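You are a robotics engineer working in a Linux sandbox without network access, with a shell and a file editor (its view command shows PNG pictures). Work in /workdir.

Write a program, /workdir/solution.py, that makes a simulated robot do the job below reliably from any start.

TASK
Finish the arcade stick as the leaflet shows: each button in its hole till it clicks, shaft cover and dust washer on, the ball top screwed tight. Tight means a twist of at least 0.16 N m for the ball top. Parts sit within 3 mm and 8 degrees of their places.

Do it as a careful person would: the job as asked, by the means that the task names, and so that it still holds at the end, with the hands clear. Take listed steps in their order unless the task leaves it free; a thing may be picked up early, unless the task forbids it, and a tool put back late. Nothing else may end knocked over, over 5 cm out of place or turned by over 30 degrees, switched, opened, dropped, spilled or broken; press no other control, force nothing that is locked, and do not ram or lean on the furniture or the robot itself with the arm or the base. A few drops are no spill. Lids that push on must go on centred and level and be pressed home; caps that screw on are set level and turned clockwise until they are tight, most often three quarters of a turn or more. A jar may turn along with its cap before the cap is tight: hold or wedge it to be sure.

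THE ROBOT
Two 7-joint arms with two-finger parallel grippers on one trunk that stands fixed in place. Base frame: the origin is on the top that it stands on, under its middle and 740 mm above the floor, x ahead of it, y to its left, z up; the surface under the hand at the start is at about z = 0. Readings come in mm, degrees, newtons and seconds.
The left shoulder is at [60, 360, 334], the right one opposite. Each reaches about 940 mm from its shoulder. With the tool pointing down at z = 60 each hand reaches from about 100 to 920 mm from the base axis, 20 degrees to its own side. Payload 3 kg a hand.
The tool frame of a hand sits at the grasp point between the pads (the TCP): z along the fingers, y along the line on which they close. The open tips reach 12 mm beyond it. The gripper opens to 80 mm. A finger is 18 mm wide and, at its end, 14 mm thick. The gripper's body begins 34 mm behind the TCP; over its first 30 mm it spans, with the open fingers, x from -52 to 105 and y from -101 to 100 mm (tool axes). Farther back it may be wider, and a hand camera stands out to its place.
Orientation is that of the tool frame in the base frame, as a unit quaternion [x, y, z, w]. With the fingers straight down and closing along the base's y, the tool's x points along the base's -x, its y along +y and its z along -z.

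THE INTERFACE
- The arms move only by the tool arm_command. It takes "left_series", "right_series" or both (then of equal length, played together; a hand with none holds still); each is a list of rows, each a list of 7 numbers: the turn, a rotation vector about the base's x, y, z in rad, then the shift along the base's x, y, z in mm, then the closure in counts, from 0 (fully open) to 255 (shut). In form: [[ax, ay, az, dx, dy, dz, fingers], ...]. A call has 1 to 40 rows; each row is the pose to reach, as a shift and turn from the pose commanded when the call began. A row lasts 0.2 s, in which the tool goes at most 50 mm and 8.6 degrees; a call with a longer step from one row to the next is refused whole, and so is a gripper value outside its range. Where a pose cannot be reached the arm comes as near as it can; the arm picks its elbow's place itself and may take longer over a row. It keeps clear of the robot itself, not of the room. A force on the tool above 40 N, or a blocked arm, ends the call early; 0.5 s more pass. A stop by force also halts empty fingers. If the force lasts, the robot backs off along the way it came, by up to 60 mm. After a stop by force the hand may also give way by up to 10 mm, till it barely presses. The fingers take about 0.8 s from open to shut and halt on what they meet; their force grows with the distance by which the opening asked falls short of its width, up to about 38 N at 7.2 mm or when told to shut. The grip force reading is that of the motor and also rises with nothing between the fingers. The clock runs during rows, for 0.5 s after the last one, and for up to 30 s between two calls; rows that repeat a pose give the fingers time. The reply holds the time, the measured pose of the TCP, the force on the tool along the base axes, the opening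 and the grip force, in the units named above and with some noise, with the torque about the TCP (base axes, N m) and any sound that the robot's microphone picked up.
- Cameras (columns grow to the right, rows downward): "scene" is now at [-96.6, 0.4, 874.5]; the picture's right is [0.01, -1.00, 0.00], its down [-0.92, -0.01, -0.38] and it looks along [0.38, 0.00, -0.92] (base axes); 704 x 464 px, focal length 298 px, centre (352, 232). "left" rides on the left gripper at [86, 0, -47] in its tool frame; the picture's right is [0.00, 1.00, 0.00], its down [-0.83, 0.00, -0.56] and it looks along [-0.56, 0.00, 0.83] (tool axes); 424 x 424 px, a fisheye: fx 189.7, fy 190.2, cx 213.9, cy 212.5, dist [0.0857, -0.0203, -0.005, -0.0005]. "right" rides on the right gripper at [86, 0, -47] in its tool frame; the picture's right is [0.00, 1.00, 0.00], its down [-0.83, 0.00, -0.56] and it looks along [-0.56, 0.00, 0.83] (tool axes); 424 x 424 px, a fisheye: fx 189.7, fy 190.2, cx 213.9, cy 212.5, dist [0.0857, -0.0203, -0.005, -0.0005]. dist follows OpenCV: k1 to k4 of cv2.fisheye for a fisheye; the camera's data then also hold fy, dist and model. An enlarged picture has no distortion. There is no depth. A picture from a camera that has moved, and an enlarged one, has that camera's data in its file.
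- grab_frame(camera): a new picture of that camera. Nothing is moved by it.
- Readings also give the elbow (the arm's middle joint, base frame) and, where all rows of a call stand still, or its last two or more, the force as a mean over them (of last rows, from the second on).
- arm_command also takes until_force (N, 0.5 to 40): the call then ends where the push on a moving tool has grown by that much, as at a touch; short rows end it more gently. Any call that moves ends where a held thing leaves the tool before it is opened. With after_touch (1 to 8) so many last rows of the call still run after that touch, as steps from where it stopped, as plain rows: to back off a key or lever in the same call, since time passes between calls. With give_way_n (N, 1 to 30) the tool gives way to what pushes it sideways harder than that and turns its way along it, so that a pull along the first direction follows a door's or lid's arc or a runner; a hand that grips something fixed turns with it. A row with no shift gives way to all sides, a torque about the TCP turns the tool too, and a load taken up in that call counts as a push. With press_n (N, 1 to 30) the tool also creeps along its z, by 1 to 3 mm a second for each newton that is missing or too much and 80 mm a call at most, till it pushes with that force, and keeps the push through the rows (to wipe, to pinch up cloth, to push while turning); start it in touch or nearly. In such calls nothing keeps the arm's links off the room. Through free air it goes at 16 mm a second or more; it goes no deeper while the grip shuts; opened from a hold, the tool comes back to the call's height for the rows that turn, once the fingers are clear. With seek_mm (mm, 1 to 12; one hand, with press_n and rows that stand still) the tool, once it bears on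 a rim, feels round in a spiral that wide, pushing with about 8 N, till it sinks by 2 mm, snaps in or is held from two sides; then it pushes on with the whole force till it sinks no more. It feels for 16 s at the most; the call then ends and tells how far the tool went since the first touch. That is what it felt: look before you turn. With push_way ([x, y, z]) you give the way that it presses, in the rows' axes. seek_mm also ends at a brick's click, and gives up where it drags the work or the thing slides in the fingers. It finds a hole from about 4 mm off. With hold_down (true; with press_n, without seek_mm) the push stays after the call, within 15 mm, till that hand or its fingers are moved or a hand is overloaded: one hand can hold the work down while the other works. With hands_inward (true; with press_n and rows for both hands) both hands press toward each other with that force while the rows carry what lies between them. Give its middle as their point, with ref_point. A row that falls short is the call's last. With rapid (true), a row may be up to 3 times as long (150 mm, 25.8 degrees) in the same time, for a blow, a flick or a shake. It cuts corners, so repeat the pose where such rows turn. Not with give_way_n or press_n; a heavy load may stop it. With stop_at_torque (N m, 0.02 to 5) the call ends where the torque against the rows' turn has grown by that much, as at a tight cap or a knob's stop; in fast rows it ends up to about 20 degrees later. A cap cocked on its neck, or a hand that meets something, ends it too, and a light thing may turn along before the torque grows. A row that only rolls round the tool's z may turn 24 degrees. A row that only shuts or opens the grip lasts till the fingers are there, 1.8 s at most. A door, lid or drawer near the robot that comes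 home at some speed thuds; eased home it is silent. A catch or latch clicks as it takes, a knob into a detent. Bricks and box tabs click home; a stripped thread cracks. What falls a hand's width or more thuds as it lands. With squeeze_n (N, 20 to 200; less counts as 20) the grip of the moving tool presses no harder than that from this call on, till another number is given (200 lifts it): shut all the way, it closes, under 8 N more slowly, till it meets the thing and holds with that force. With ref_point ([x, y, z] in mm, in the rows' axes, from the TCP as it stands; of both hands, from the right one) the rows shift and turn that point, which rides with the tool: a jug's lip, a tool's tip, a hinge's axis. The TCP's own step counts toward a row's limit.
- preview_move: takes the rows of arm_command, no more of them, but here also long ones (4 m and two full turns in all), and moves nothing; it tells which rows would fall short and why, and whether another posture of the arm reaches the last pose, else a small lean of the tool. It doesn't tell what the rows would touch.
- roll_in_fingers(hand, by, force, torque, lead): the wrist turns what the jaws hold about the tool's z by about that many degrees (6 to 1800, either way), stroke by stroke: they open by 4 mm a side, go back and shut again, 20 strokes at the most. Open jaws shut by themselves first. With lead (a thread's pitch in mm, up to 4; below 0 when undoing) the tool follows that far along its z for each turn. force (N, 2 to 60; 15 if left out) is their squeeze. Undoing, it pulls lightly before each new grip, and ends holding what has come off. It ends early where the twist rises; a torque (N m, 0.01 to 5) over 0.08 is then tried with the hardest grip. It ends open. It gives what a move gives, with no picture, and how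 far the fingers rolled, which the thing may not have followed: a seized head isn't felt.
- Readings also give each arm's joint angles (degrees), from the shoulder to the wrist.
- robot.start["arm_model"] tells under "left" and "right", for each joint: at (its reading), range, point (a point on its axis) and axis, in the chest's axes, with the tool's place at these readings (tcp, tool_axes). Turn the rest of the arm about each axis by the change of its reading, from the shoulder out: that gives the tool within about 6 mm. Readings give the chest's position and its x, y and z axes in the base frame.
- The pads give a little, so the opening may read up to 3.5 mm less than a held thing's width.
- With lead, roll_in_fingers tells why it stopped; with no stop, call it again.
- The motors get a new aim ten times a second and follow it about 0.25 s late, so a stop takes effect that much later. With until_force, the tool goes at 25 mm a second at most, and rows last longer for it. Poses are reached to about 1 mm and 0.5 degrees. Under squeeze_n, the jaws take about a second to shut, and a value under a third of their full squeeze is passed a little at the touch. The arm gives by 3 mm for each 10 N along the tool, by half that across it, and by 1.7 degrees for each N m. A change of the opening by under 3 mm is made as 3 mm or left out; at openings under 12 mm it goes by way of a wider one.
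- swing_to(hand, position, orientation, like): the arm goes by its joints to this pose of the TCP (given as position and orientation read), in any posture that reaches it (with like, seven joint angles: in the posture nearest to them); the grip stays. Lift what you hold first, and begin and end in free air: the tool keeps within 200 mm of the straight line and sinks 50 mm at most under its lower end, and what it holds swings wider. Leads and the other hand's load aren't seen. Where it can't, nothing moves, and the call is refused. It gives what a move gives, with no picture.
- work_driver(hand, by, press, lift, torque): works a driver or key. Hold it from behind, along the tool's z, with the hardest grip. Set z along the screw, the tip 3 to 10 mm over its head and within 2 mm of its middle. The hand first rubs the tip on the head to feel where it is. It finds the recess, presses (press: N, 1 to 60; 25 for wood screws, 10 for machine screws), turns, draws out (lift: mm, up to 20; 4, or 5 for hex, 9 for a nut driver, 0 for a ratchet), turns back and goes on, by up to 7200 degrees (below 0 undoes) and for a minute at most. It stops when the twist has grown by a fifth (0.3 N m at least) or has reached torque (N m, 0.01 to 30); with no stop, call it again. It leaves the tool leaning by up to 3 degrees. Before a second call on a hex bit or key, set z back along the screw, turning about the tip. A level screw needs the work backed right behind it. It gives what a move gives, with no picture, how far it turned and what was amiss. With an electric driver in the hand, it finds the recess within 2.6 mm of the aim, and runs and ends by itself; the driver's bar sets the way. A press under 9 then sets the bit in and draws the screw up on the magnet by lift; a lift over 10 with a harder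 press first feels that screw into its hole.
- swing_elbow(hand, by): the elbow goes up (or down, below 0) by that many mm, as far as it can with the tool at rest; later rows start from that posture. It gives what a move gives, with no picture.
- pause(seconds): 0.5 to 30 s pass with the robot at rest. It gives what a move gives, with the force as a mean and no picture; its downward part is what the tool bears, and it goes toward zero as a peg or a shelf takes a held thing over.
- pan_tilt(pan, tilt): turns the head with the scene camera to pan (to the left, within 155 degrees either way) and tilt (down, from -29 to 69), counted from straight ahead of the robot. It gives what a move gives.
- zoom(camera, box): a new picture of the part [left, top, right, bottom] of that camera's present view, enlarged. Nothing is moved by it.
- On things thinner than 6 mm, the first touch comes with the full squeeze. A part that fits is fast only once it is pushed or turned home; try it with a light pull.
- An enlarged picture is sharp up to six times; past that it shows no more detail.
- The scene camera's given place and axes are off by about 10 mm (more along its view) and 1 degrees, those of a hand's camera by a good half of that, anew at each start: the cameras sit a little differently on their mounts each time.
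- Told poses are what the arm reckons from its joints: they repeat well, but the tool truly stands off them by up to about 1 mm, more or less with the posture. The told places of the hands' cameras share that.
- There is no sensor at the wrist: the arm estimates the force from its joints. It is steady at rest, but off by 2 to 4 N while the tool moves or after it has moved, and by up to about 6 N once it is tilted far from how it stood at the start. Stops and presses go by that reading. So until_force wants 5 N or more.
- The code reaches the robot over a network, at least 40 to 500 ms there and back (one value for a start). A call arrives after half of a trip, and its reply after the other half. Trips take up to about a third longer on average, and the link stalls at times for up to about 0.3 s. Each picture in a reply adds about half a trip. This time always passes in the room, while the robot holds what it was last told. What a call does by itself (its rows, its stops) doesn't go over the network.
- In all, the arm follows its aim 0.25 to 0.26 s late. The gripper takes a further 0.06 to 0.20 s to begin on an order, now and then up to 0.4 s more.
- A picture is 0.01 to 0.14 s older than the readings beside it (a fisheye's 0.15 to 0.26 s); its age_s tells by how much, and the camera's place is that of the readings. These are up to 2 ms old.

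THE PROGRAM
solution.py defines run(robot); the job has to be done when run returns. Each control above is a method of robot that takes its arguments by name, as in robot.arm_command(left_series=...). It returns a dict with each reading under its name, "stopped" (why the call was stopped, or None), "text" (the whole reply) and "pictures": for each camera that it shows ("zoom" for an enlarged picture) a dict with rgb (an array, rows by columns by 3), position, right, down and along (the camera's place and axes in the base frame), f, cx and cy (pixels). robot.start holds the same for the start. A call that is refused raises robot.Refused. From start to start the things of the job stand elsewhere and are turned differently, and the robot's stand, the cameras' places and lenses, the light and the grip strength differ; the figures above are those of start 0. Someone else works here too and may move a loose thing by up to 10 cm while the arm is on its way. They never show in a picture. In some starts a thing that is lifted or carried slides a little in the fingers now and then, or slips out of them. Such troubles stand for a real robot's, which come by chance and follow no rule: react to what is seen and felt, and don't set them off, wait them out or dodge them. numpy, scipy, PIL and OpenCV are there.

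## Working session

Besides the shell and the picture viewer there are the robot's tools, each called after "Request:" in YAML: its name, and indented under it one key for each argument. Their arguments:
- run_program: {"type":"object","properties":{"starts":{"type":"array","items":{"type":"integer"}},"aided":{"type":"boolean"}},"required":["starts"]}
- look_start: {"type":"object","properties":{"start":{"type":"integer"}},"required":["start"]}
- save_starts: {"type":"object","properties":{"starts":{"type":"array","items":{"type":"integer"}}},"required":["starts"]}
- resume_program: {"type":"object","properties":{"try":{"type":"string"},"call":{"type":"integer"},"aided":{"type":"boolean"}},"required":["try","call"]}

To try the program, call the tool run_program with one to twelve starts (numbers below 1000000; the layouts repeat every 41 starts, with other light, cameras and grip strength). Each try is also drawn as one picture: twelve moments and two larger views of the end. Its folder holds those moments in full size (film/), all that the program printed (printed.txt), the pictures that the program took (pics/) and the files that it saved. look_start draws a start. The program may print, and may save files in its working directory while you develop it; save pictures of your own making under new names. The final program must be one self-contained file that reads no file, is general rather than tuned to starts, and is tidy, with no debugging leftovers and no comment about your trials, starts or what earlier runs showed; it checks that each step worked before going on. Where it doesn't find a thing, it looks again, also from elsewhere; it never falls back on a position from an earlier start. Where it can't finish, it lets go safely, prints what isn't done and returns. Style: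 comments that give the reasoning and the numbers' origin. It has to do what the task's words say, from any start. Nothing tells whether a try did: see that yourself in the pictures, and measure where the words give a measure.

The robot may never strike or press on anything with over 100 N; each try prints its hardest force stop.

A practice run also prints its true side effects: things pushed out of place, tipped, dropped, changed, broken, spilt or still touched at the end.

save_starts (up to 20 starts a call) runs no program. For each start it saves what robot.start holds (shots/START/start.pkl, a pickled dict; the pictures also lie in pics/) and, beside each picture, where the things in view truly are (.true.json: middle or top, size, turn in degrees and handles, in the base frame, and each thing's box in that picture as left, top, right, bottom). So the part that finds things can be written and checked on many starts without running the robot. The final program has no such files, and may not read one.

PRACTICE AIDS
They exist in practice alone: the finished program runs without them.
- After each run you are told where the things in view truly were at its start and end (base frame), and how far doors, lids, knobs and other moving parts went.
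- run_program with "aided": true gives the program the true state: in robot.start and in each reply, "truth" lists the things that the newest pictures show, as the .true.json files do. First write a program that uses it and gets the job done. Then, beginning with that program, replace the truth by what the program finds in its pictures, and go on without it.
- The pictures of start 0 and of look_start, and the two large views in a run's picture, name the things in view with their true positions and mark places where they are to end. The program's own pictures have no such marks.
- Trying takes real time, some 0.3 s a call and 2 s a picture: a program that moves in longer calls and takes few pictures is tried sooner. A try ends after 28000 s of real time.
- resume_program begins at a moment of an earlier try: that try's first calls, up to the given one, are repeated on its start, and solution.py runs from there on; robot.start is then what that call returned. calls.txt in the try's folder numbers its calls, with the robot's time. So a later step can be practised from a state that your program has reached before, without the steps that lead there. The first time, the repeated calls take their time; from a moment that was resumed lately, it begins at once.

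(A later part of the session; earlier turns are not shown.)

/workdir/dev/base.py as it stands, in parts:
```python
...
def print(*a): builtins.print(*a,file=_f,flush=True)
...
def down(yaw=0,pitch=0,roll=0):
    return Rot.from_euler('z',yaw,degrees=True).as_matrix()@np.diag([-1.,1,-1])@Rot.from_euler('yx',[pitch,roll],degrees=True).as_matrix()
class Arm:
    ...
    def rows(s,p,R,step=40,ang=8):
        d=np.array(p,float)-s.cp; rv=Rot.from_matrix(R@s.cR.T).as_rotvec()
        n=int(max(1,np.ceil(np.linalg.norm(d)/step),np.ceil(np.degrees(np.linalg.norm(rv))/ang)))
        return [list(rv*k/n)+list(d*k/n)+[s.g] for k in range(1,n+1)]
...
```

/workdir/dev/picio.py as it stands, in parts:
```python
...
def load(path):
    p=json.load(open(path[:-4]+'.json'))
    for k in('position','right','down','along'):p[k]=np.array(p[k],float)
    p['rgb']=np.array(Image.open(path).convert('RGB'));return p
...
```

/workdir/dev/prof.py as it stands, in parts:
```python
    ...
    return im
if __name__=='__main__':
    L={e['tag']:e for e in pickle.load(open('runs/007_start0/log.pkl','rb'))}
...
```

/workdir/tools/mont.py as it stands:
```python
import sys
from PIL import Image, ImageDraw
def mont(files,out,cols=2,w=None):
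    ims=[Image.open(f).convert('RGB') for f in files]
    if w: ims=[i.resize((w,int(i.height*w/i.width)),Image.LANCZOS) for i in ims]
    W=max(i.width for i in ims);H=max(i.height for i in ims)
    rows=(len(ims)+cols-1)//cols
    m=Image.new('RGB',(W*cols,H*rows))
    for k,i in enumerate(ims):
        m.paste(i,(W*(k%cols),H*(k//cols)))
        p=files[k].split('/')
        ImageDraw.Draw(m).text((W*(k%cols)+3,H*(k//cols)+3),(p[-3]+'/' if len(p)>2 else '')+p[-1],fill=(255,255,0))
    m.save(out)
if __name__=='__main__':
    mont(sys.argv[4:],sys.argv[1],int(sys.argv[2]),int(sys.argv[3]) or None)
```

View /workdir/pics/a.png

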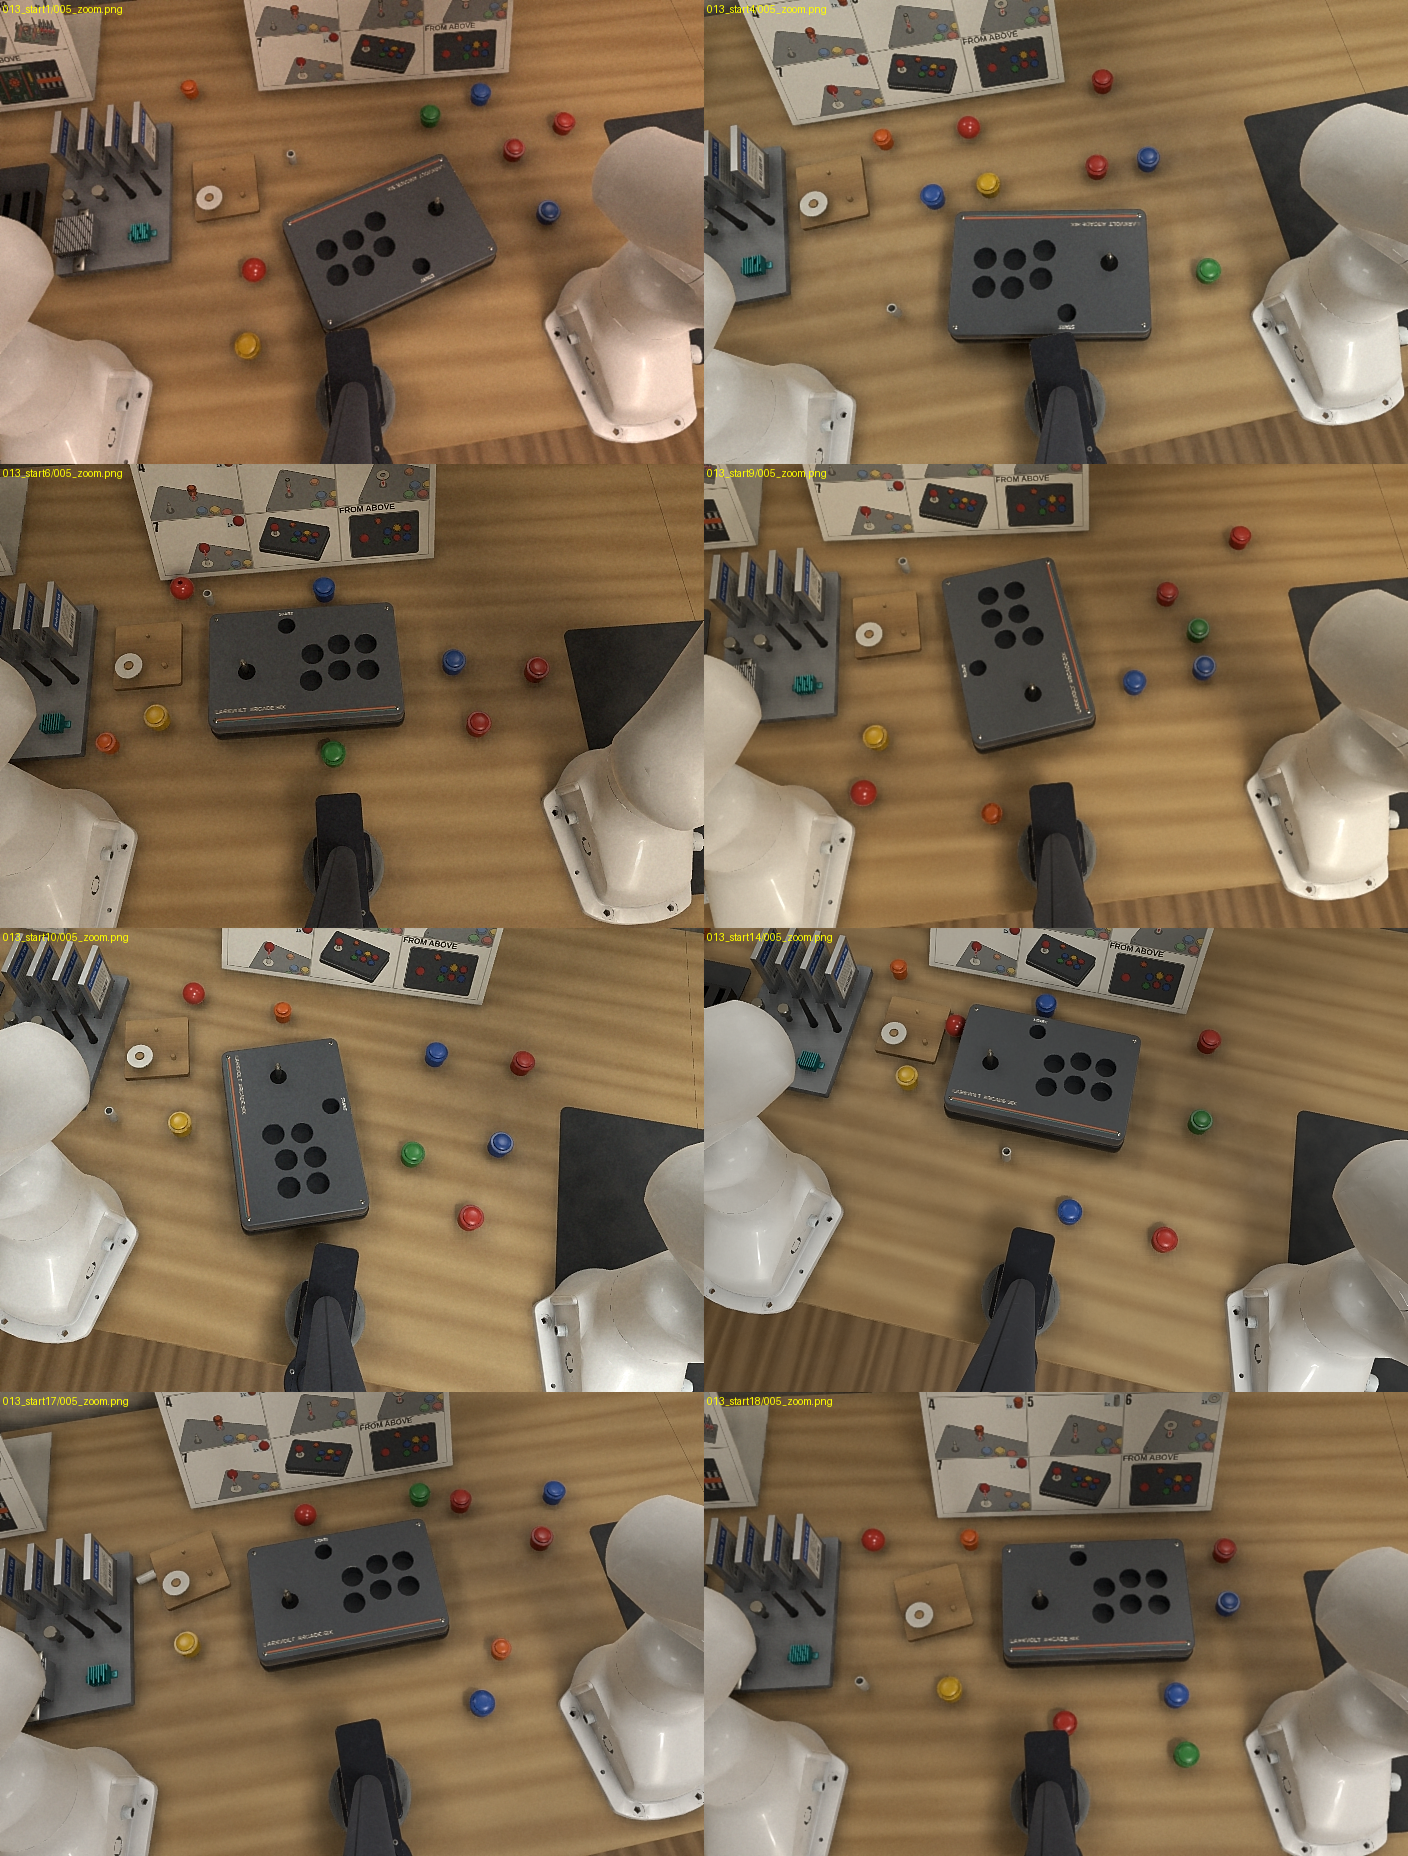

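```bash
cd /workdir; sed -n 19,45p runs/013_start6/log.txt | cut -c1-400; python3 tools/mont.py pics/a.png 3 500 $(ls runs/013_start6/film/* | sed -n '7,12p'); ls runs/013_start6/film
```

```text
chest axes: [[1.0, 0.0001, 0.0], [-0.0001, 1.0, 0.0], [0.0, 0.0, 1.0]]
head pan, tilt: [-3.8, 67.2]
time_s: 5.1
left_position: [349.5, 704.4, 429.5]
left_orientation: [-0.421, 0.907, 0.0, 0.001]
left_force: [-0.3, 0.0, 0.6]
left_ft_torque: [-0.08, 0.11, 0.08]
left_gripper_width: 80.0
left_finger_force: 0.1
left_joint angles: [-51.2, -20.0, 1.1, 125.5, 0.5, 74.4, -0.5]
left_elbow: [41.8, 335.1, 659.0]
right_position: [646.7, -57.6, 437.3]
right_orientation: [0.036, 0.999, 0.0, 0.0]
right_force: [-1.1, -0.6, -0.8]
right_ft_torque: [0.01, -0.08, 0.01]
right_gripper_width: 80.0
right_finger_force: 0.2
right_joint angles: [25.4, 19.1, 2.3, 77.4, -0.8, 83.5, 31.8]
right_elbow: [222.1, -278.9, 606.1]
chest position: [0.1, -0.1, 333.9]
chest axes: [[1.0, -0.0002, 0.0], [0.0002, 1.0, 0.0], [0.0, 0.0, 1.0]]
head pan, tilt: [-3.8, 67.2]
stops so far: 1, the hardest at 40 N
stopped (right hand): the force on the tool passed its limit at 40 N (the readings are from after the stop); the commanded pose is now the measured one
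4.29 times; it has an f, cx and cy of its own ['stopped', 'text', '4.29 times; it has an f, cx and cy of its own', 'truth', 'pictures']
1798197046.7744339 1798197052.7299156
00_0s.png
01_0s.png
02_0s.png
03_5s.png
04_5s.png
05_5s.png
06_5s.png
07_5s.png
08_5s.png
09_6s.png
10_6s.png
11_6s.png
```

View /workdir/pics/a.png

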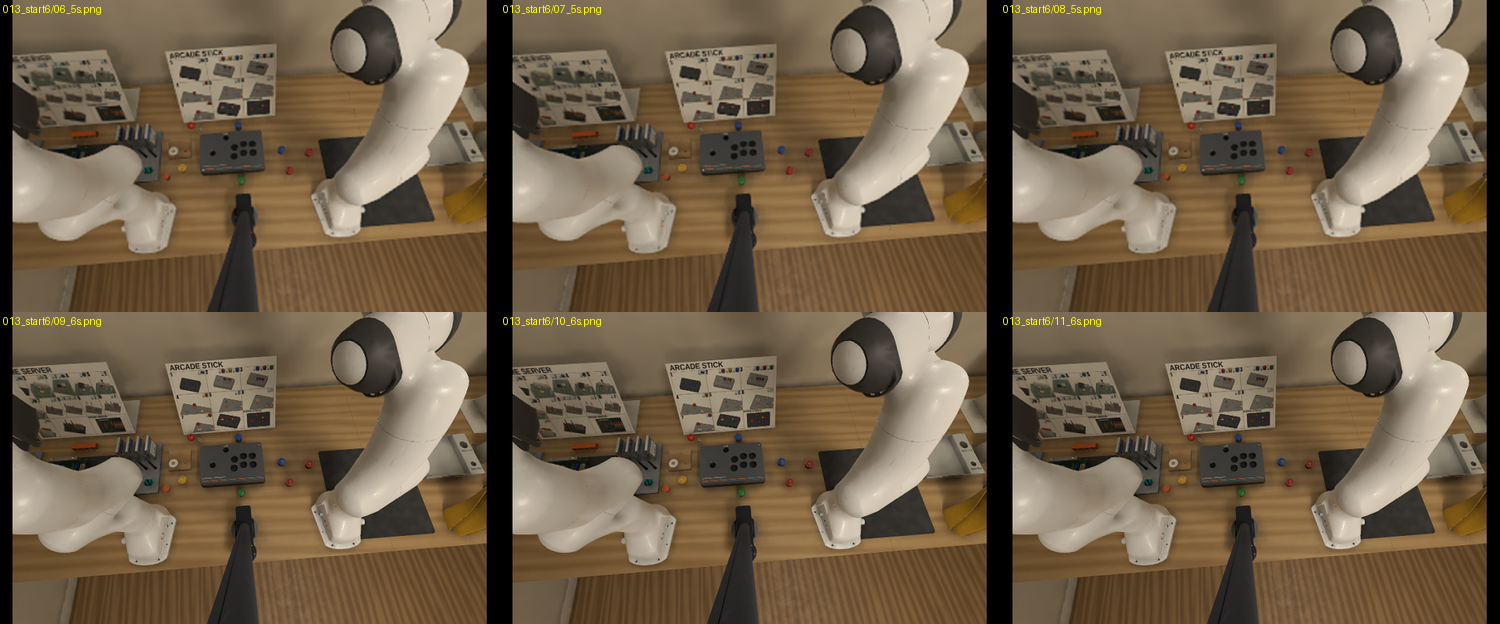

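```bash
mkdir -p /workdir/src; cd /workdir; cat > dev/chroma.py <<'E'
import pickle,glob,numpy as np,cv2,sys
sys.path.insert(0,'dev')
from picio import *
import matplotlib; matplotlib.use('Agg'); import matplotlib.pyplot as plt
fig,ax=plt.subplots(2,4,figsize=(18,9))
for a,s in zip(ax.ravel(),(1,4,6,9,10,14,17,18)):
    S=pickle.load(open(f'runs/013_start{s}/survey.pkl','rb'))
    for p,t in S[1:]:
        im=cv2.GaussianBlur(p['rgb'].astype(np.float32),(0,0),1.0)[::2,::2].reshape(-1,3)
        L=np.log(im+6)
        a.scatter(L[:,0]-L[:,1],L[:,1]-L[:,2],c=np.clip(im/255*1.3,0,1),s=.5)
    a.set_title(str(s));a.set_xlim(-1.2,2);a.set_ylim(-1,2);a.grid()
plt.tight_layout();plt.savefig('pics/a.png',dpi=85)
E
python3 dev/chroma.py
```

```text
Traceback (most recent call last):
  File "/workdir/dev/chroma.py", line 4, in <module>
    import matplotlib; matplotlib.use('Agg'); import matplotlib.pyplot as plt
    ^^^^^^^^^^^^^^^^^
ModuleNotFoundError: No module named 'matplotlib'
```

```bash
cd /workdir; cat > dev/chroma.py <<'E'
import pickle,glob,numpy as np,cv2,sys
sys.path.insert(0,'dev')
from picio import *
def scatter(ims,title):
    c=np.full((420,420,3),255,np.uint8)
    for v in np.arange(-1,2.1,.5):
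        k=int((v+1.2)*130);cv2.line(c,(k,0),(k,419),(200,200,200) if v else (0,0,0));cv2.line(c,(0,419-k),(419,419-k),(200,200,200) if v else (0,0,0))
    for im in ims:
        im=cv2.GaussianBlur(im.astype(np.float32),(0,0),1.0).reshape(-1,3)
        L=np.log(im+6)
        u=np.clip(((L[:,0]-L[:,1]+1.2)*130).astype(int),0,419);v=np.clip(419-((L[:,1]-L[:,2]+1.2)*130).astype(int),0,419)
        c[v,u]=np.clip(im*1.2,0,255)
    cv2.putText(c,title,(5,15),0,.5,(0,0,0));return c
if __name__=='__main__':
    o=[scatter([p['rgb'] for p,t in pickle.load(open(f'runs/013_start{s}/survey.pkl','rb'))[1:]],str(s)) for s in (1,4,6,9,10,14,17,18)]
    Image.fromarray(np.vstack([np.hstack(o[:4]),np.hstack(o[4:])])).save('pics/a.png')
E
python3 dev/chroma.py
```

```text
(no output)
```

View /workdir/pics/a.png

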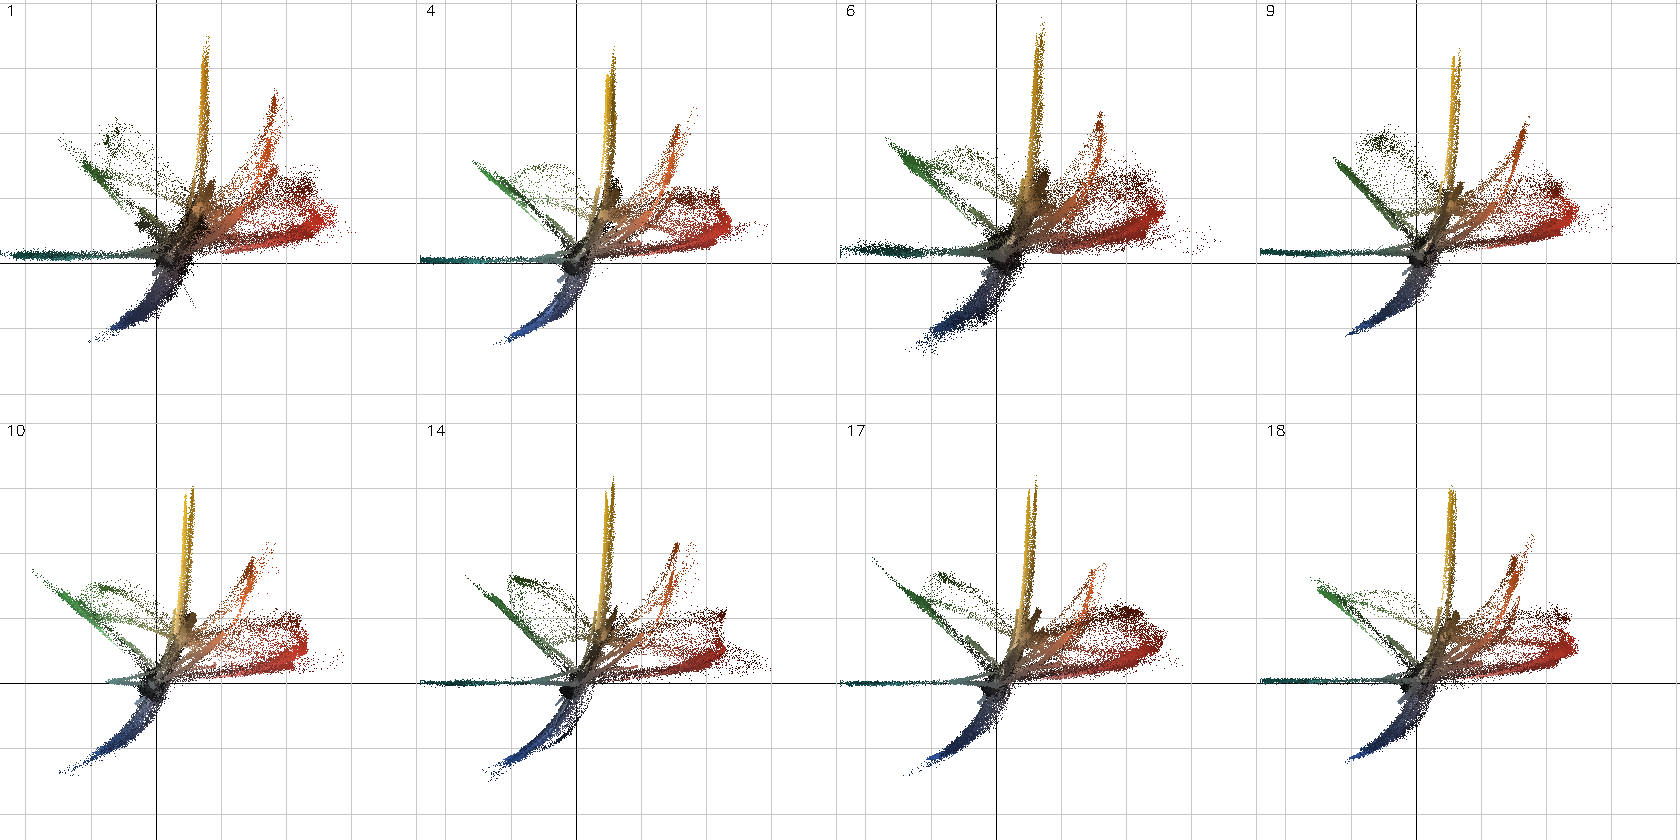

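```bash
cd /workdir; cat > src/a_geometry.py <<'E'
"""Finish the arcade stick: seven buttons, shaft cover, dust washer and ball top.

The scene camera maps the table. The hand cameras, first calibrated on the holes of the case,
measure each part before it is taken, again in the fingers, and again where it was put. A part
that cannot go in as it is held is set down upright on a free spot and taken anew.
Lengths are in mm, angles in degrees, forces in N; places are in the base frame.
"""
import copy
from collections import namedtuple

import cv2
import numpy as np
from scipy.spatial.transform import Rotation

# ------------------------------------------------------------------------------------ geometry

EX, EY, UP = np.eye(3)


def unit(v):
    return v / (np.linalg.norm(v, axis=-1, keepdims=True) + 1e-12)


def distance(a, b):
    return float(np.linalg.norm(np.subtract(a, b)))


def angle(a, b):
    return float(np.degrees(np.arccos(np.clip(unit(a) @ unit(b), -1, 1))))


def wrap(degrees):
    return (degrees + 180) % 360 - 180


def heading(v):
    return float(np.degrees(np.arctan2(v[1], v[0])))


def spin(vector):
    return Rotation.from_rotvec(vector).as_matrix()


def turn(axis, degrees):
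    return spin(np.radians(degrees) * axis)


def axes_about(z):
    """Right-handed axes (columns) whose third is z."""
    z = unit(z)
    x = unit(np.cross(EY if abs(z[1]) < 0.9 else EX, z))
    return np.column_stack([x, np.cross(z, x), z])


def at_height(point, z):
    return np.array([point[0], point[1], z], float)


def circle(count):
    a = np.linspace(0, 2 * np.pi, count, endpoint=False)
    return np.column_stack([np.cos(a), np.sin(a), np.zeros(count)])


def grid(*ticks):
    return np.stack(np.meshgrid(*ticks, indexing="ij"), -1).reshape(-1, len(ticks))


def disc(radius):
    """A round kernel; the radius is in pixels."""
    size = 2 * int(round(radius)) + 1
    return cv2.getStructuringElement(cv2.MORPH_ELLIPSE, (size, size))


class Body:
    """Something with a place (at) and axes of its own (the columns of axes)."""

    def __init__(self, at, axes=np.eye(3)):
        self.at, self.axes = np.array(at, float), axes

    def local(self, points):
        return (points - self.at) @ self.axes

    def world(self, points):
        return self.at + np.asarray(points) @ self.axes.T

    def placed(self, at, axes=None):
        other = copy.copy(self)
        other.at, other.axes = np.array(at, float), self.axes if axes is None else axes
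        return other

    def moved(self, step):
        """Shifted by step[:3] and turned about its own place by the rotation vector step[3:]."""
        return self.placed(self.at + step[:3], spin(step[3:]) @ self.axes)

    def seen_from(self, frame):
        return self.placed(frame.local(self.at), frame.axes.T @ self.axes)

    def carried_by(self, frame):
        return self.placed(frame.world(self.at), frame.axes @ self.axes)


class Box(Body):
    def __init__(self, x, y, z):
        spans = np.sort(np.array([x, y, z], float))
        super().__init__(spans.mean(1))
        self.half = (spans[:, 1] - spans[:, 0]) / 2

    def contains(self, points):
        return (np.abs(self.local(points)) < self.half).all(-1)

    def skin(self, spacing):
        points = grid(*[np.linspace(-h, h, int(np.ceil(2 * h / spacing)) + 1) for h in self.half])
        return self.world(points[np.isclose(np.abs(points), self.half).any(1)])
E
cat > src/b_things.py <<'E'


# ---------------------------------------------------------------------------------- the things

class Shape:
    """A turned shape: its outer profile as (radius, height above its middle), from the foot up.

    grip is the height at which the pads take it, topple the tilt from which it still settles
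    upright when let go (about half of its tipping angle), bore the radius of a through hole.
    """

    def __init__(self, profile, grip, topple, bore=0.):
        self.r, self.h = np.array(profile, float).T
        self.grip, self.topple, self.bore = grip, topple, bore
        self.radius, self.foot, self.top = self.r.max(), self.h[0], self.h[-1]


def button_shape(less):
    """Body, flange and domed cap; the small button is the large one with 3 mm less radius."""
    profile = [(14.75, 0), (14.75, 20.5), (16.5, 20.5), (16.5, 22.8), (15.3, 24), (12.3, 24),
               (12.3, 26.5), (8, 28), (3.1, 28.5)]
    return Shape([(r - less, h - 14) for r, h in profile], grip=8.2, topple=15)


# All sizes were measured in calibrated pictures of the parts.
LARGE, SMALL = button_shape(0), button_shape(3)
TUBE = Shape([(6.5, -13.5), (6.5, 13.5)], grip=6, topple=7, bore=4.8)
RING = Shape([(19, -1), (19, 1)], grip=0, topple=40, bore=7.2)
# The ball is a sphere of 35 mm, cut flat 15.5 mm under its middle, where its hole is.
SPHERE = Shape([(17.5 * np.cos(a), 17.5 * np.sin(a)) for a in np.linspace(-1.088, 1.56, 22)],
               grip=0, topple=12)
SHAFT = Shape([(4.5, 0), (4.5, 28), (3, 28), (3, 37)], grip=0, topple=0)

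Kind = namedtuple("Kind", "name colour shape")
RED, YELLOW, BLUE, GREEN = (Kind(f"{colour} button", colour, LARGE)
                            for colour in ("red", "yellow", "blue", "green"))
ORANGE = Kind("orange button", "orange", SMALL)
COVER = Kind("shaft cover", "white", TUBE)
WASHER = Kind("dust washer", "white", RING)
BALL = Kind("ball top", "red", SPHERE)
STICK = Kind("shaft", "white", SHAFT)

# The leaflet's steps in its order. A seat is where the part's middle ends, from the middle of
# the panel: to the right, toward the START hole, and up.
Step = namedtuple("Step", "kind seat")
STEPS = [Step(RED, (86, 22, -5.5)), Step(YELLOW, (49, 24, -5.5)), Step(BLUE, (12, 12, -5.5)),
         Step(BLUE, (86, -17, -5.5)), Step(RED, (47, -15, -5.5)), Step(GREEN, (8, -27, -5.5)),
         Step(ORANGE, (-22, 58, -5.5)),
         Step(COVER, (-78, -8, 13.5)), Step(WASHER, (-78, -8, 1)), Step(BALL, (-78, -8, 44))]
BUTTON_STEPS, (COVER_STEP, WASHER_STEP, BALL_STEP) = STEPS[:7], STEPS[7:]
PANEL = 52.  # height of the panel over the table

# Points on the edges that a camera should see, the directions across them (outward), and the
# colour on their inner side.
Edges = namedtuple("Edges", "points normals colour")


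def ring_edges(middle, axes, radius, eye, colour):
    out = circle(40) @ axes.T
    points = middle + radius * out
    return Edges(points, unit(np.cross(np.cross(axes[:, 2], out), eye - points))
                 * np.sign((eye - middle) @ axes[:, 2]), colour)


def line_edges(start, end, normal, eye, colour):
    points = np.linspace(start, end, int(distance(start, end) / 4))
    across = unit(np.cross(end - start, eye - points))
    return Edges(points, across * np.sign(across @ normal)[:, None], colour)


class Part(Body):
    def __init__(self, kind, at, axis=UP):
        super().__init__(at, axes_about(np.asarray(axis, float)))
        self.kind, self.shape = kind, kind.shape

    @property
    def axis(self):
        return self.axes[:, 2]

    @property
    def foot(self):
        return self.at + self.shape.foot * self.axis

    @property
    def tilt(self):
        tilt = angle(self.axis, UP)
        return min(tilt, 180 - tilt) if self.shape.bore else tilt

    @property
    def depth(self):
        """How far its lowest point lies under its middle."""
        rise = self.axis[2]
        return float((self.shape.r * np.sqrt(max(0., 1 - rise ** 2)) - self.shape.h * rise).max())

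    def resting(self, level):
        return self.placed(at_height(self.at, level + self.depth))

    def skin(self):
        s = self.shape
        rings = zip(np.r_[s.r[0] / 2, s.r, s.r[-1] / 2], np.r_[s.foot, s.h, s.top])
        return self.world(np.vstack([r * circle(16) + h * UP for r, h in rings]))

    def contains(self, points):
        # The 0.2 mm keep an edge from hiding itself.
        p, s = self.local(points), self.shape
        r = np.hypot(p[..., 0], p[..., 1])
        return (r < np.interp(p[..., 2], s.h, s.r, left=0, right=0) - 0.2) & (r >= s.bore)

    def edges(self, eye):
        """Its outline, where the surface turns away from the eye, and the mouth of its bore."""
        s, e = self.shape, self.local(eye)
        if s is SPHERE:
            sight = axes_about(eye - self.at)
            back = s.radius ** 2 / distance(eye, self.at)
            rim = ring_edges(self.at + back * sight[:, 2], sight,
                             np.sqrt(s.radius ** 2 - back ** 2), eye, self.kind.colour)
            return [rim]
        r, h = np.r_[0, s.r, 0], np.r_[s.foot, s.h, s.top]
        lengths = np.hypot(np.diff(r), np.diff(h))
        out, up = np.diff(h) / lengths, -np.diff(r) / lengths
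        around = circle(56)
        points, normals = [], []
        facing = out[:, None] * (around @ e - r[:-1, None]) + (up * (e[2] - h[:-1]))[:, None] > 0
        for k in range(1, len(lengths)):
            if up[k] * out[k - 1] - out[k] * up[k - 1] > 0:  # a convex corner
                way = around[facing[k - 1] != facing[k]]
                p = r[k] * way + h[k] * UP
                n = unit(np.cross(np.cross(UP, way), e - p))
                mean = (out[k - 1] + out[k]) * way + (up[k - 1] + up[k]) * UP
                points.append(p)
                normals.append(n * np.sign((n * mean).sum(1))[:, None])
        for k in np.flatnonzero(out > 0.3):
            cosine = (r[k] - up[k] * (e[2] - h[k]) / out[k]) / max(np.hypot(*e[:2]), 1e-6)
            for side in (-1, 1) if abs(cosine) < 1 else ():
                way = turn(UP, heading(e) + side * np.degrees(np.arccos(cosine)))[:, 0]
                t = (np.arange(0.75, lengths[k], 1.5) / lengths[k])[:, None]
                points.append((r[k] + t * (r[k + 1] - r[k])) * way
                              + (h[k] + t * (h[k + 1] - h[k])) * UP)
                normals.append(np.tile(out[k] * way + up[k] * UP, (len(t), 1)))
        found = [Edges(self.world(np.vstack(points)), np.vstack(normals) @ self.axes.T,
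                       self.kind.colour)]
        if s.bore and abs(e[2]) > s.top:
            mouth = self.world(np.sign(e[2]) * s.top * UP)
            found.append(ring_edges(mouth, self.axes, s.bore, eye, "white"))
        return found


class Case(Body):
    """Its place is the middle of its panel. done lists the steps whose parts are on it."""
    HALF = np.array([132., 87.])
    STRIPE = (116., -77., 1.2)  # the orange line: half length, place, half width
    DISC = 12.  # radius of the black disc round the shaft

    def __init__(self, at, yaw, done):
        super().__init__(at_height(at, PANEL), turn(UP, yaw))
        self.done = done

    def seated(self, step):
        return Part(step.kind, self.world(step.seat))

    def mouth(self, step):
        return self.world(at_height(step.seat, 0))

    def fittings(self):
        return [self.seated(step) for step in self.done] + [Part(STICK, self.mouth(COVER_STEP))]

    def block(self):
        x, y = self.HALF
        return Box((-x, x), (-y, y), (-PANEL, -1.5)).carried_by(self)

    def covers(self, point, margin=0.):
        return bool((np.abs(self.local(point)[:2]) < self.HALF + margin).all())

    def contains(self, points):
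        inside = self.block().contains(points)
        for part in self.fittings():
            inside |= part.contains(points)
        return inside

    def edges(self, eye):
        half, v, width = self.STRIPE
        found = [line_edges(self.world([-half, v + side * width, 0]),
                            self.world([half, v + side * width, 0]),
                            side * self.axes[:, 1], eye, "bright") for side in (-1, 1)]
        for step in BUTTON_STEPS:
            if step in self.done:
                for points, normals, colour in self.seated(step).edges(eye):
                    shows = points[:, 2] > self.at[2]
                    found.append(Edges(points[shows], normals[shows], colour))
            else:
                found.append(ring_edges(self.mouth(step) - 0.5 * UP, self.axes,
                                        step.kind.shape.r[0] + 0.4, eye, "dark"))
        if WASHER_STEP in self.done:
            return found + self.seated(WASHER_STEP).edges(eye)[:1]
        return found + [ring_edges(self.mouth(COVER_STEP), self.axes, self.DISC, eye, "dark")]
E
cat > src/c_vision.py <<'E'


# ------------------------------------------------------------------------- measuring by camera

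# Colours as (log red/green, log green/blue), which shading hardly changes; read off pictures.
COLOURS = [("table", 0.25, 0.42), ("table", 0.30, 0.58), ("white", 0.02, 0.02),
           ("white", 0.10, 0.12), ("teal", -0.7, 0.0), ("red", 1.0, 0.2), ("red", 1.0, 0.48),
           ("red", 0.7, 0.1), ("orange", 0.72, 0.78), ("yellow", 0.27, 1.1),
           ("green", -0.45, 0.6), ("blue", -0.3, -0.42)]
COLOUR_NAMES = np.array([c[0] for c in COLOURS])
COLOUR_VALUES = np.array([c[1:] for c in COLOURS], np.float32)


def chroma(rgb):
    logs = np.log(np.maximum(rgb, 0) + 6)  # the 6 tames the grain in dark pixels
    return logs[..., :2] - logs[..., 1:]


def likeness(rgb, colour):
    """From 0 to 1: whether the pixels are nearer to this colour than to any other."""
    gaps = np.linalg.norm(chroma(rgb)[..., None, :] - COLOUR_VALUES, axis=-1)
    own = COLOUR_NAMES == colour
    return np.clip(0.5 + (gaps[..., ~own].min(-1) - gaps[..., own].min(-1)) / 0.3, 0, 1)


class View(Body):
    """A picture without distortion. Its axes are right, down and along; screens are the things
    that may stand in the way of what is looked at."""

    def __init__(self, rgb, at, axes, f, centre, screens=()):
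        super().__init__(at, axes)
        self.rgb, self.f, self.centre, self.screens = rgb, f, np.array(centre), list(screens)

    def pixels(self, points):
        p = self.local(points)
        return self.centre + self.f * p[..., :2] / np.maximum(p[..., 2:], 1)

    def rays(self, pixels):
        p = (np.asarray(pixels) - self.centre) / self.f
        return unit(np.concatenate([p, np.ones_like(p[..., :1])], -1) @ self.axes.T)

    def on_level(self, pixels, z):
        rays = self.rays(pixels)
        return self.at + rays * (z - self.at[2]) / rays[..., 2:]

    def shows(self, points, margin=3):
        pixels = self.pixels(points)
        return ((pixels > margin) & (pixels < np.array(self.rgb.shape[1::-1]) - margin)).all(-1)

    def sample(self, points):
        pixels = (self.pixels(points) - 0.5).astype(np.float32)
        return cv2.remap(self.rgb, pixels, None, cv2.INTER_CUBIC, borderMode=cv2.BORDER_REPLICATE)

    def hidden(self, points, screens):
        steps = np.geomspace(0.8, 130, 40)[:, None, None]
        line = points + steps * unit(self.at - points)
        blocked = np.zeros(len(points), bool)
        for screen in screens:
            blocked |= screen.contains(line).any(0)
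        return blocked


def trace(view, body, reach, screens=()):
    """Looks across each visible edge of the body, up to reach either way, for the real edge.

    Gives the points, their normals, how far out the real edges lie, and how sure each is (0..1).
    """
    found = [(np.zeros((0, 3)), np.zeros((0, 3)), np.zeros(0), np.zeros(0))]
    groups = body.edges(view.at)
    every = np.vstack([group.points for group in groups])
    seen = view.shows(every)
    seen[seen] = ~view.hidden(every[seen], [body, *view.screens, *screens])
    ends = np.cumsum([len(group.points) for group in groups])
    for (points, normals, colour), keep in zip(groups, np.split(seen, ends[:-1])):
        if not keep.any():
            continue
        points, normals = points[keep], normals[keep]
        pixel = view.local(points)[:, 2].mean() / view.f
        pace = max(pixel / 2, reach / 16)
        count = int(np.ceil(reach / pace)) + 4
        offsets = pace * np.arange(-count, count + 1)
        rgb = view.sample(points[:, None] + offsets[:, None] * normals[:, None])
        rgb = cv2.GaussianBlur(rgb, (7, 1), 1.2)
        logs = np.log(np.maximum(rgb, 0) + 30)
        change = logs[:, 5:-3] - logs[:, 3:-5]
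        if colour in ("dark", "bright"):
            strength = np.maximum(change.sum(-1) * (1 if colour == "dark" else -1), 0)
        else:
            strength = np.abs(change).sum(-1)
        if colour not in ("dark", "bright", "white"):
            like = likeness(rgb, colour)
            strength *= np.clip(like[:, :-8] - like[:, 8:], 0, 1)
        offsets = offsets[4:-4]
        # Of two like edges the nearer one wins.
        best = np.argmax(strength * np.exp(-0.7 * (offsets / reach) ** 2), 1)
        inner = np.clip(best, 1, len(offsets) - 2)
        before, peak, after = (strength[np.arange(len(best)), inner + k] for k in (-1, 0, 1))
        between = np.clip((after - before) / (4 * peak - 2 * before - 2 * after + 1e-6), -1, 1)
        sure = peak ** 2 / (peak ** 2 + 0.08 ** 2) * (best == inner)  # 0.08 is twice the grain
        found.append((points, normals, offsets[inner] + pace * between, sure))
    return [np.concatenate(column) for column in zip(*found)]


def levers(points, normals, pivot):
    """How far each edge goes outward for a shift of its body, and for a turn about the pivot."""
    return np.hstack([normals, np.cross(points - pivot, normals)])


def robust_step(rows, offsets, sure, reach, spread, strayed):
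    """The step that best explains the offsets, with stray edges weighed down. The unknowns have
    already strayed so far from their first guess, which is good to within spread."""
    scale = max(reach / 4, 0.2)
    step, weights = np.zeros(len(spread)), sure
    for _ in range(6):
        # Neighbouring edge points share their errors, so each counts as good to 1 mm only.
        normal = rows.T @ (weights[:, None] * rows) + np.diag(spread ** -2.)
        step = np.linalg.solve(normal, rows.T @ (weights * offsets) - strayed / spread ** 2)
        weights = sure / (1 + ((offsets - rows @ step) / scale) ** 2) ** 2
    return step


def support(views, body, screens=()):
    """The share of the body's visible edges that the pictures confirm."""
    total = count = 0
    for view in views:
        near = max(0.5, distance(view.at, body.at) / view.f)
        _, _, offsets, sure = trace(view, body, 2.5 * near, screens)
        total += (sure * np.exp(-0.5 * (offsets / near) ** 2)).sum()
        count += len(sure)
    return total / max(count, 30)


def fit(views, body, shift, tilt, reaches=(4, 2.5, 1.5, 1), screens=(), frame=np.eye(3)):
    """Moves the body till its edges lie on those in the pictures. shift and tilt tell how far
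    it may be from the guess, along and about the axes of frame."""
    spread = np.r_[np.broadcast_to(shift, 3), np.radians(np.broadcast_to(tilt, 3))]
    basis, strayed = np.kron(np.eye(2), frame), np.zeros(6)
    for reach in reaches:
        traces = [trace(view, body, reach, screens) for view in views]
        points, normals, offsets, sure = map(np.concatenate, zip(*traces))
        step = robust_step(levers(points, normals, body.at) @ basis, offsets, sure, reach,
                           spread, strayed)
        strayed += step
        body = body.moved(basis @ step)
    return body
E
cat > dev/lib.py <<'E'
import glob,pickle,sys,numpy as np,cv2
from PIL import Image
np.set_printoptions(precision=2,suppress=True,linewidth=200)
exec(''.join(open(f).read() for f in sorted(glob.glob('/workdir/src/*.py'))))
def mkview(p,corr=None,screens=()):
    axes=np.column_stack([p['right'],p['down'],p['along']]);u,_,vt=np.linalg.svd(axes);axes=u@vt
    return View(cv2.GaussianBlur(p['rgb'].astype(np.float32),(0,0),0.7),p['position'],axes,p['f'],(p['cx'],p['cy']),screens)
def overlay(view,bodies,scale=1,reach=1.5,screens=(),text='',gain=1.0,crop=None):
    im=cv2.resize(np.clip(view.rgb*gain,0,255).astype(np.uint8),None,fx=scale,fy=scale,interpolation=cv2.INTER_CUBIC)
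    allp=[]
    for b in bodies:
        pts,n,off,sure=trace(view,b,reach,screens)
        for p,q,s in zip(view.pixels(pts)*scale,view.pixels(pts+n*off[:,None])*scale,sure):
            cv2.circle(im,(int(p[0]),int(p[1])),1,(0,255,255) if s>.5 else (255,0,255),-1)
            if s>.5: cv2.line(im,(int(p[0]),int(p[1])),(int(q[0]),int(q[1])),(255,255,255),1)
        allp.append(view.pixels(pts)*scale)
    if crop:
        a=np.vstack(allp+[view.pixels(bodies[0].at)[None]*scale]);c=(a.min(0)+a.max(0))/2;h=max(40,(a.max(0)-a.min(0)).max()*.65)
        im=cv2.resize(cv2.getRectSubPix(im,(int(2*h),int(2*h)),(float(c[0]),float(c[1]))),(crop,crop),interpolation=cv2.INTER_AREA)
    for k,t in enumerate(text.split('\n')): cv2.putText(im,t,(3,12+13*k),0,.4,(255,255,0))
    return im
def tile(ims,cols,out='/workdir/pics/a.png'):
    H=max(i.shape[0] for i in ims);W=max(i.shape[1] for i in ims)
    m=np.zeros((H*((len(ims)+cols-1)//cols),W*cols,3),np.uint8)
    for k,i in enumerate(ims): m[H*(k//cols):H*(k//cols)+i.shape[0],W*(k%cols):W*(k%cols)+i.shape[1]]=i
    Image.fromarray(m).save(out)
E
cat > dev/t1.py <<'E'
exec(open('dev/lib.py').read())
x,H,RAD,z=pickle.load(open('dev/ba1.pkl','rb'));print(x,H,RAD,z)
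def view_of(e):
    v=mkview(e['pic']);R=e['R'];c=x[e['side']]
    v=v.placed(v.at+R@c[:3],R@spin(c[3:]/100)@R.T@v.axes)
    T=Body(e['p'],R);w=e['w']/2
    v.screens=[Box((-9,9),(s*w,s*(w+15)),(-6,12)).carried_by(T) for s in(-1,1)]+[Box((-10.5,10.5),(s*w,s*(w+26)),(-34,-6)).carried_by(T) for s in(-1,1)]
    return v,T
if __name__=='__main__':
  ims=[]
  L=pickle.load(open('runs/009_start0/log.pkl','rb'))+pickle.load(open('runs/010_start0/log.pkl','rb'))
  import time
  for i,kind,off in((7,YELLOW,16),(8,YELLOW,16),(12,BLUE,16),(13,BLUE,16),(14,BLUE,16),(24,COVER,13.5),(25,COVER,13.5),(34,BALL,2.5),(35,BALL,2.5)):
    e=L[i];v,T=view_of(e)
    t=time.time()
    p=fit([v],Part(kind,T.world([0,0,off])),10,20,reaches=(4,2.5,1.5,1,1));s=support([v],p);q=p.seen_from(T)
    print(i,e['tag'],q.at,q.axis,round(s,2),time.time()-t)
    ims.append(overlay(v,[p],text=f'{i} {s:.2f}'))
  e=L[28];v,T=view_of(e);p=fit([v],Part(WASHER,[387,227,23]),10,20);print(p.at,p.axis,support([v],p));ims.append(overlay(v,[p]))
  for i in(13,24):
    v,T=view_of(L[i]);c=fit([v],Case([320,-15],-90,[STEPS[1]] if i==13 else STEPS[1:3]),(5,5,.1),(.01,.01,2));print(c.at,heading(c.axes[:,0]),support([v],c));ims.append(overlay(v,[c]))
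  tile(ims,4)
E
python3 dev/t1.py
```

```text
{'left': array([-2.1 ,  2.29, -2.41, -0.77, -0.55,  0.85]), 'right': array([-4.84,  1.34,  9.18, -0.78, -0.36,  0.75])} [[-78.51  -7.68]
 [-22.06  58.09]
 [ 11.98  11.94]
 [ 48.85  23.96]
 [ 85.76  22.  ]
 [  8.06 -27.02]
 [ 46.91 -15.05]
 [ 85.76 -16.95]] [11.74 11.94 15.05 15.06 15.04 15.12 15.15 15.06] 51.12379507282824
7 held [ 0.13  0.58 15.6 ] [ 0.1  0.  -1. ] 0.49 0.022266149520874023
8 over [ 0.46  0.12 15.81] [ 0.09  0.01 -1.  ] 0.46 0.0220029354095459
12 held [-0.83  0.32 16.25] [ 0.09 -0.   -1.  ] 0.45 0.021617650985717773
13 held [-1.67  0.6  17.54] [ 0.1  -0.03 -0.99] 0.49 0.020501136779785156
14 over [-0.64  0.61 16.74] [ 0.06 -0.   -1.  ] 0.48 0.02358388900756836
24  [-0.15  0.56 14.13] [-0.02  0.   -1.  ] 0.75 0.012758731842041016
25  [-0.39  0.56 13.86] [-0.02  0.01 -1.  ] 0.74 0.010987281799316406
34  [-2.48  0.14  5.52] [ 0.07  0.01 -1.  ] 0.56 0.007236957550048828
35  [-2.46  0.58  5.4 ] [ 0.07  0.01 -1.  ] 0.56 0.007188320159912109
[387.04 226.41  24.  ] [-0.    0.02  1.  ] 0.8818882545383309
[319.32 -14.91  52.  ] -89.7056785495419 0.6998817949357444
[320.45 -13.46  52.  ] -90.34872871005216 0.24429210280775568
```

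View /workdir/pics/a.png

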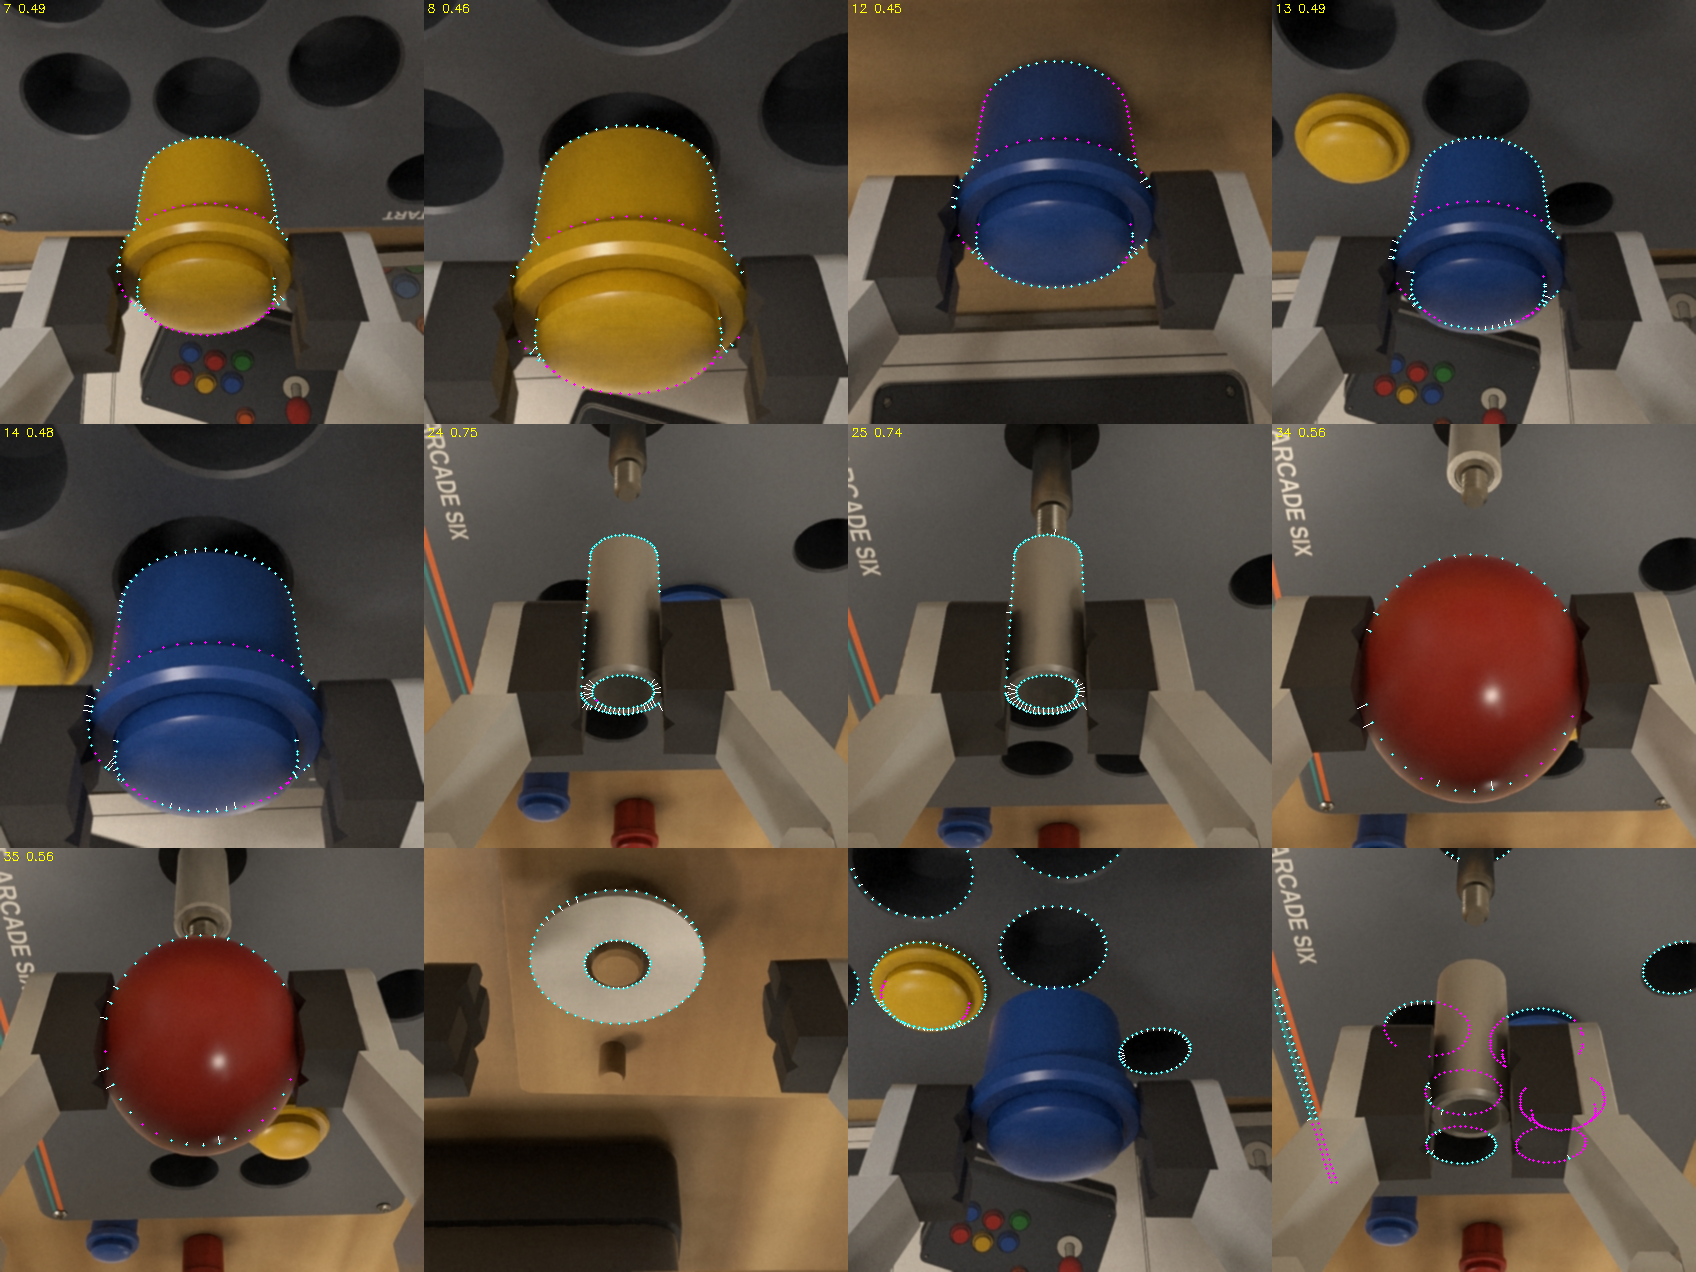

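```bash
cd /workdir; cat > dev/t2.py <<'E'
exec(open('dev/t1.py').read().split("if __name__")[0])
L=pickle.load(open('runs/007_start0/log.pkl','rb'))
S=[e for e in L if e['tag'] not in('case','holes')]
for i,e in enumerate(S):
    v,T=view_of(e);d=e['X']-v.at;print(i,e['tag'],e['side'],e['X'],np.linalg.norm(d).round(),round(angle(-d,UP)))
tile([cv2.resize(e['pic']['rgb'],(260,260)) for e in S],6)
E
python3 dev/t2.py | tail -n +9
```

```text
0 fingers right [338.9 -37.7 228. ] 89.0 65
1 fingers left [338.8   7.2 227.9] 97.0 60
2 shaft right [320.  63.  72.] 159.0 64
3 button right [170.   7.  15.] 241.0 40
4 cover left [296. 224.  14.] 296.0 23
5 washer left [387. 227.  20.] 337.0 37
6 board left [400. 210.  15.] 201.0 8
```

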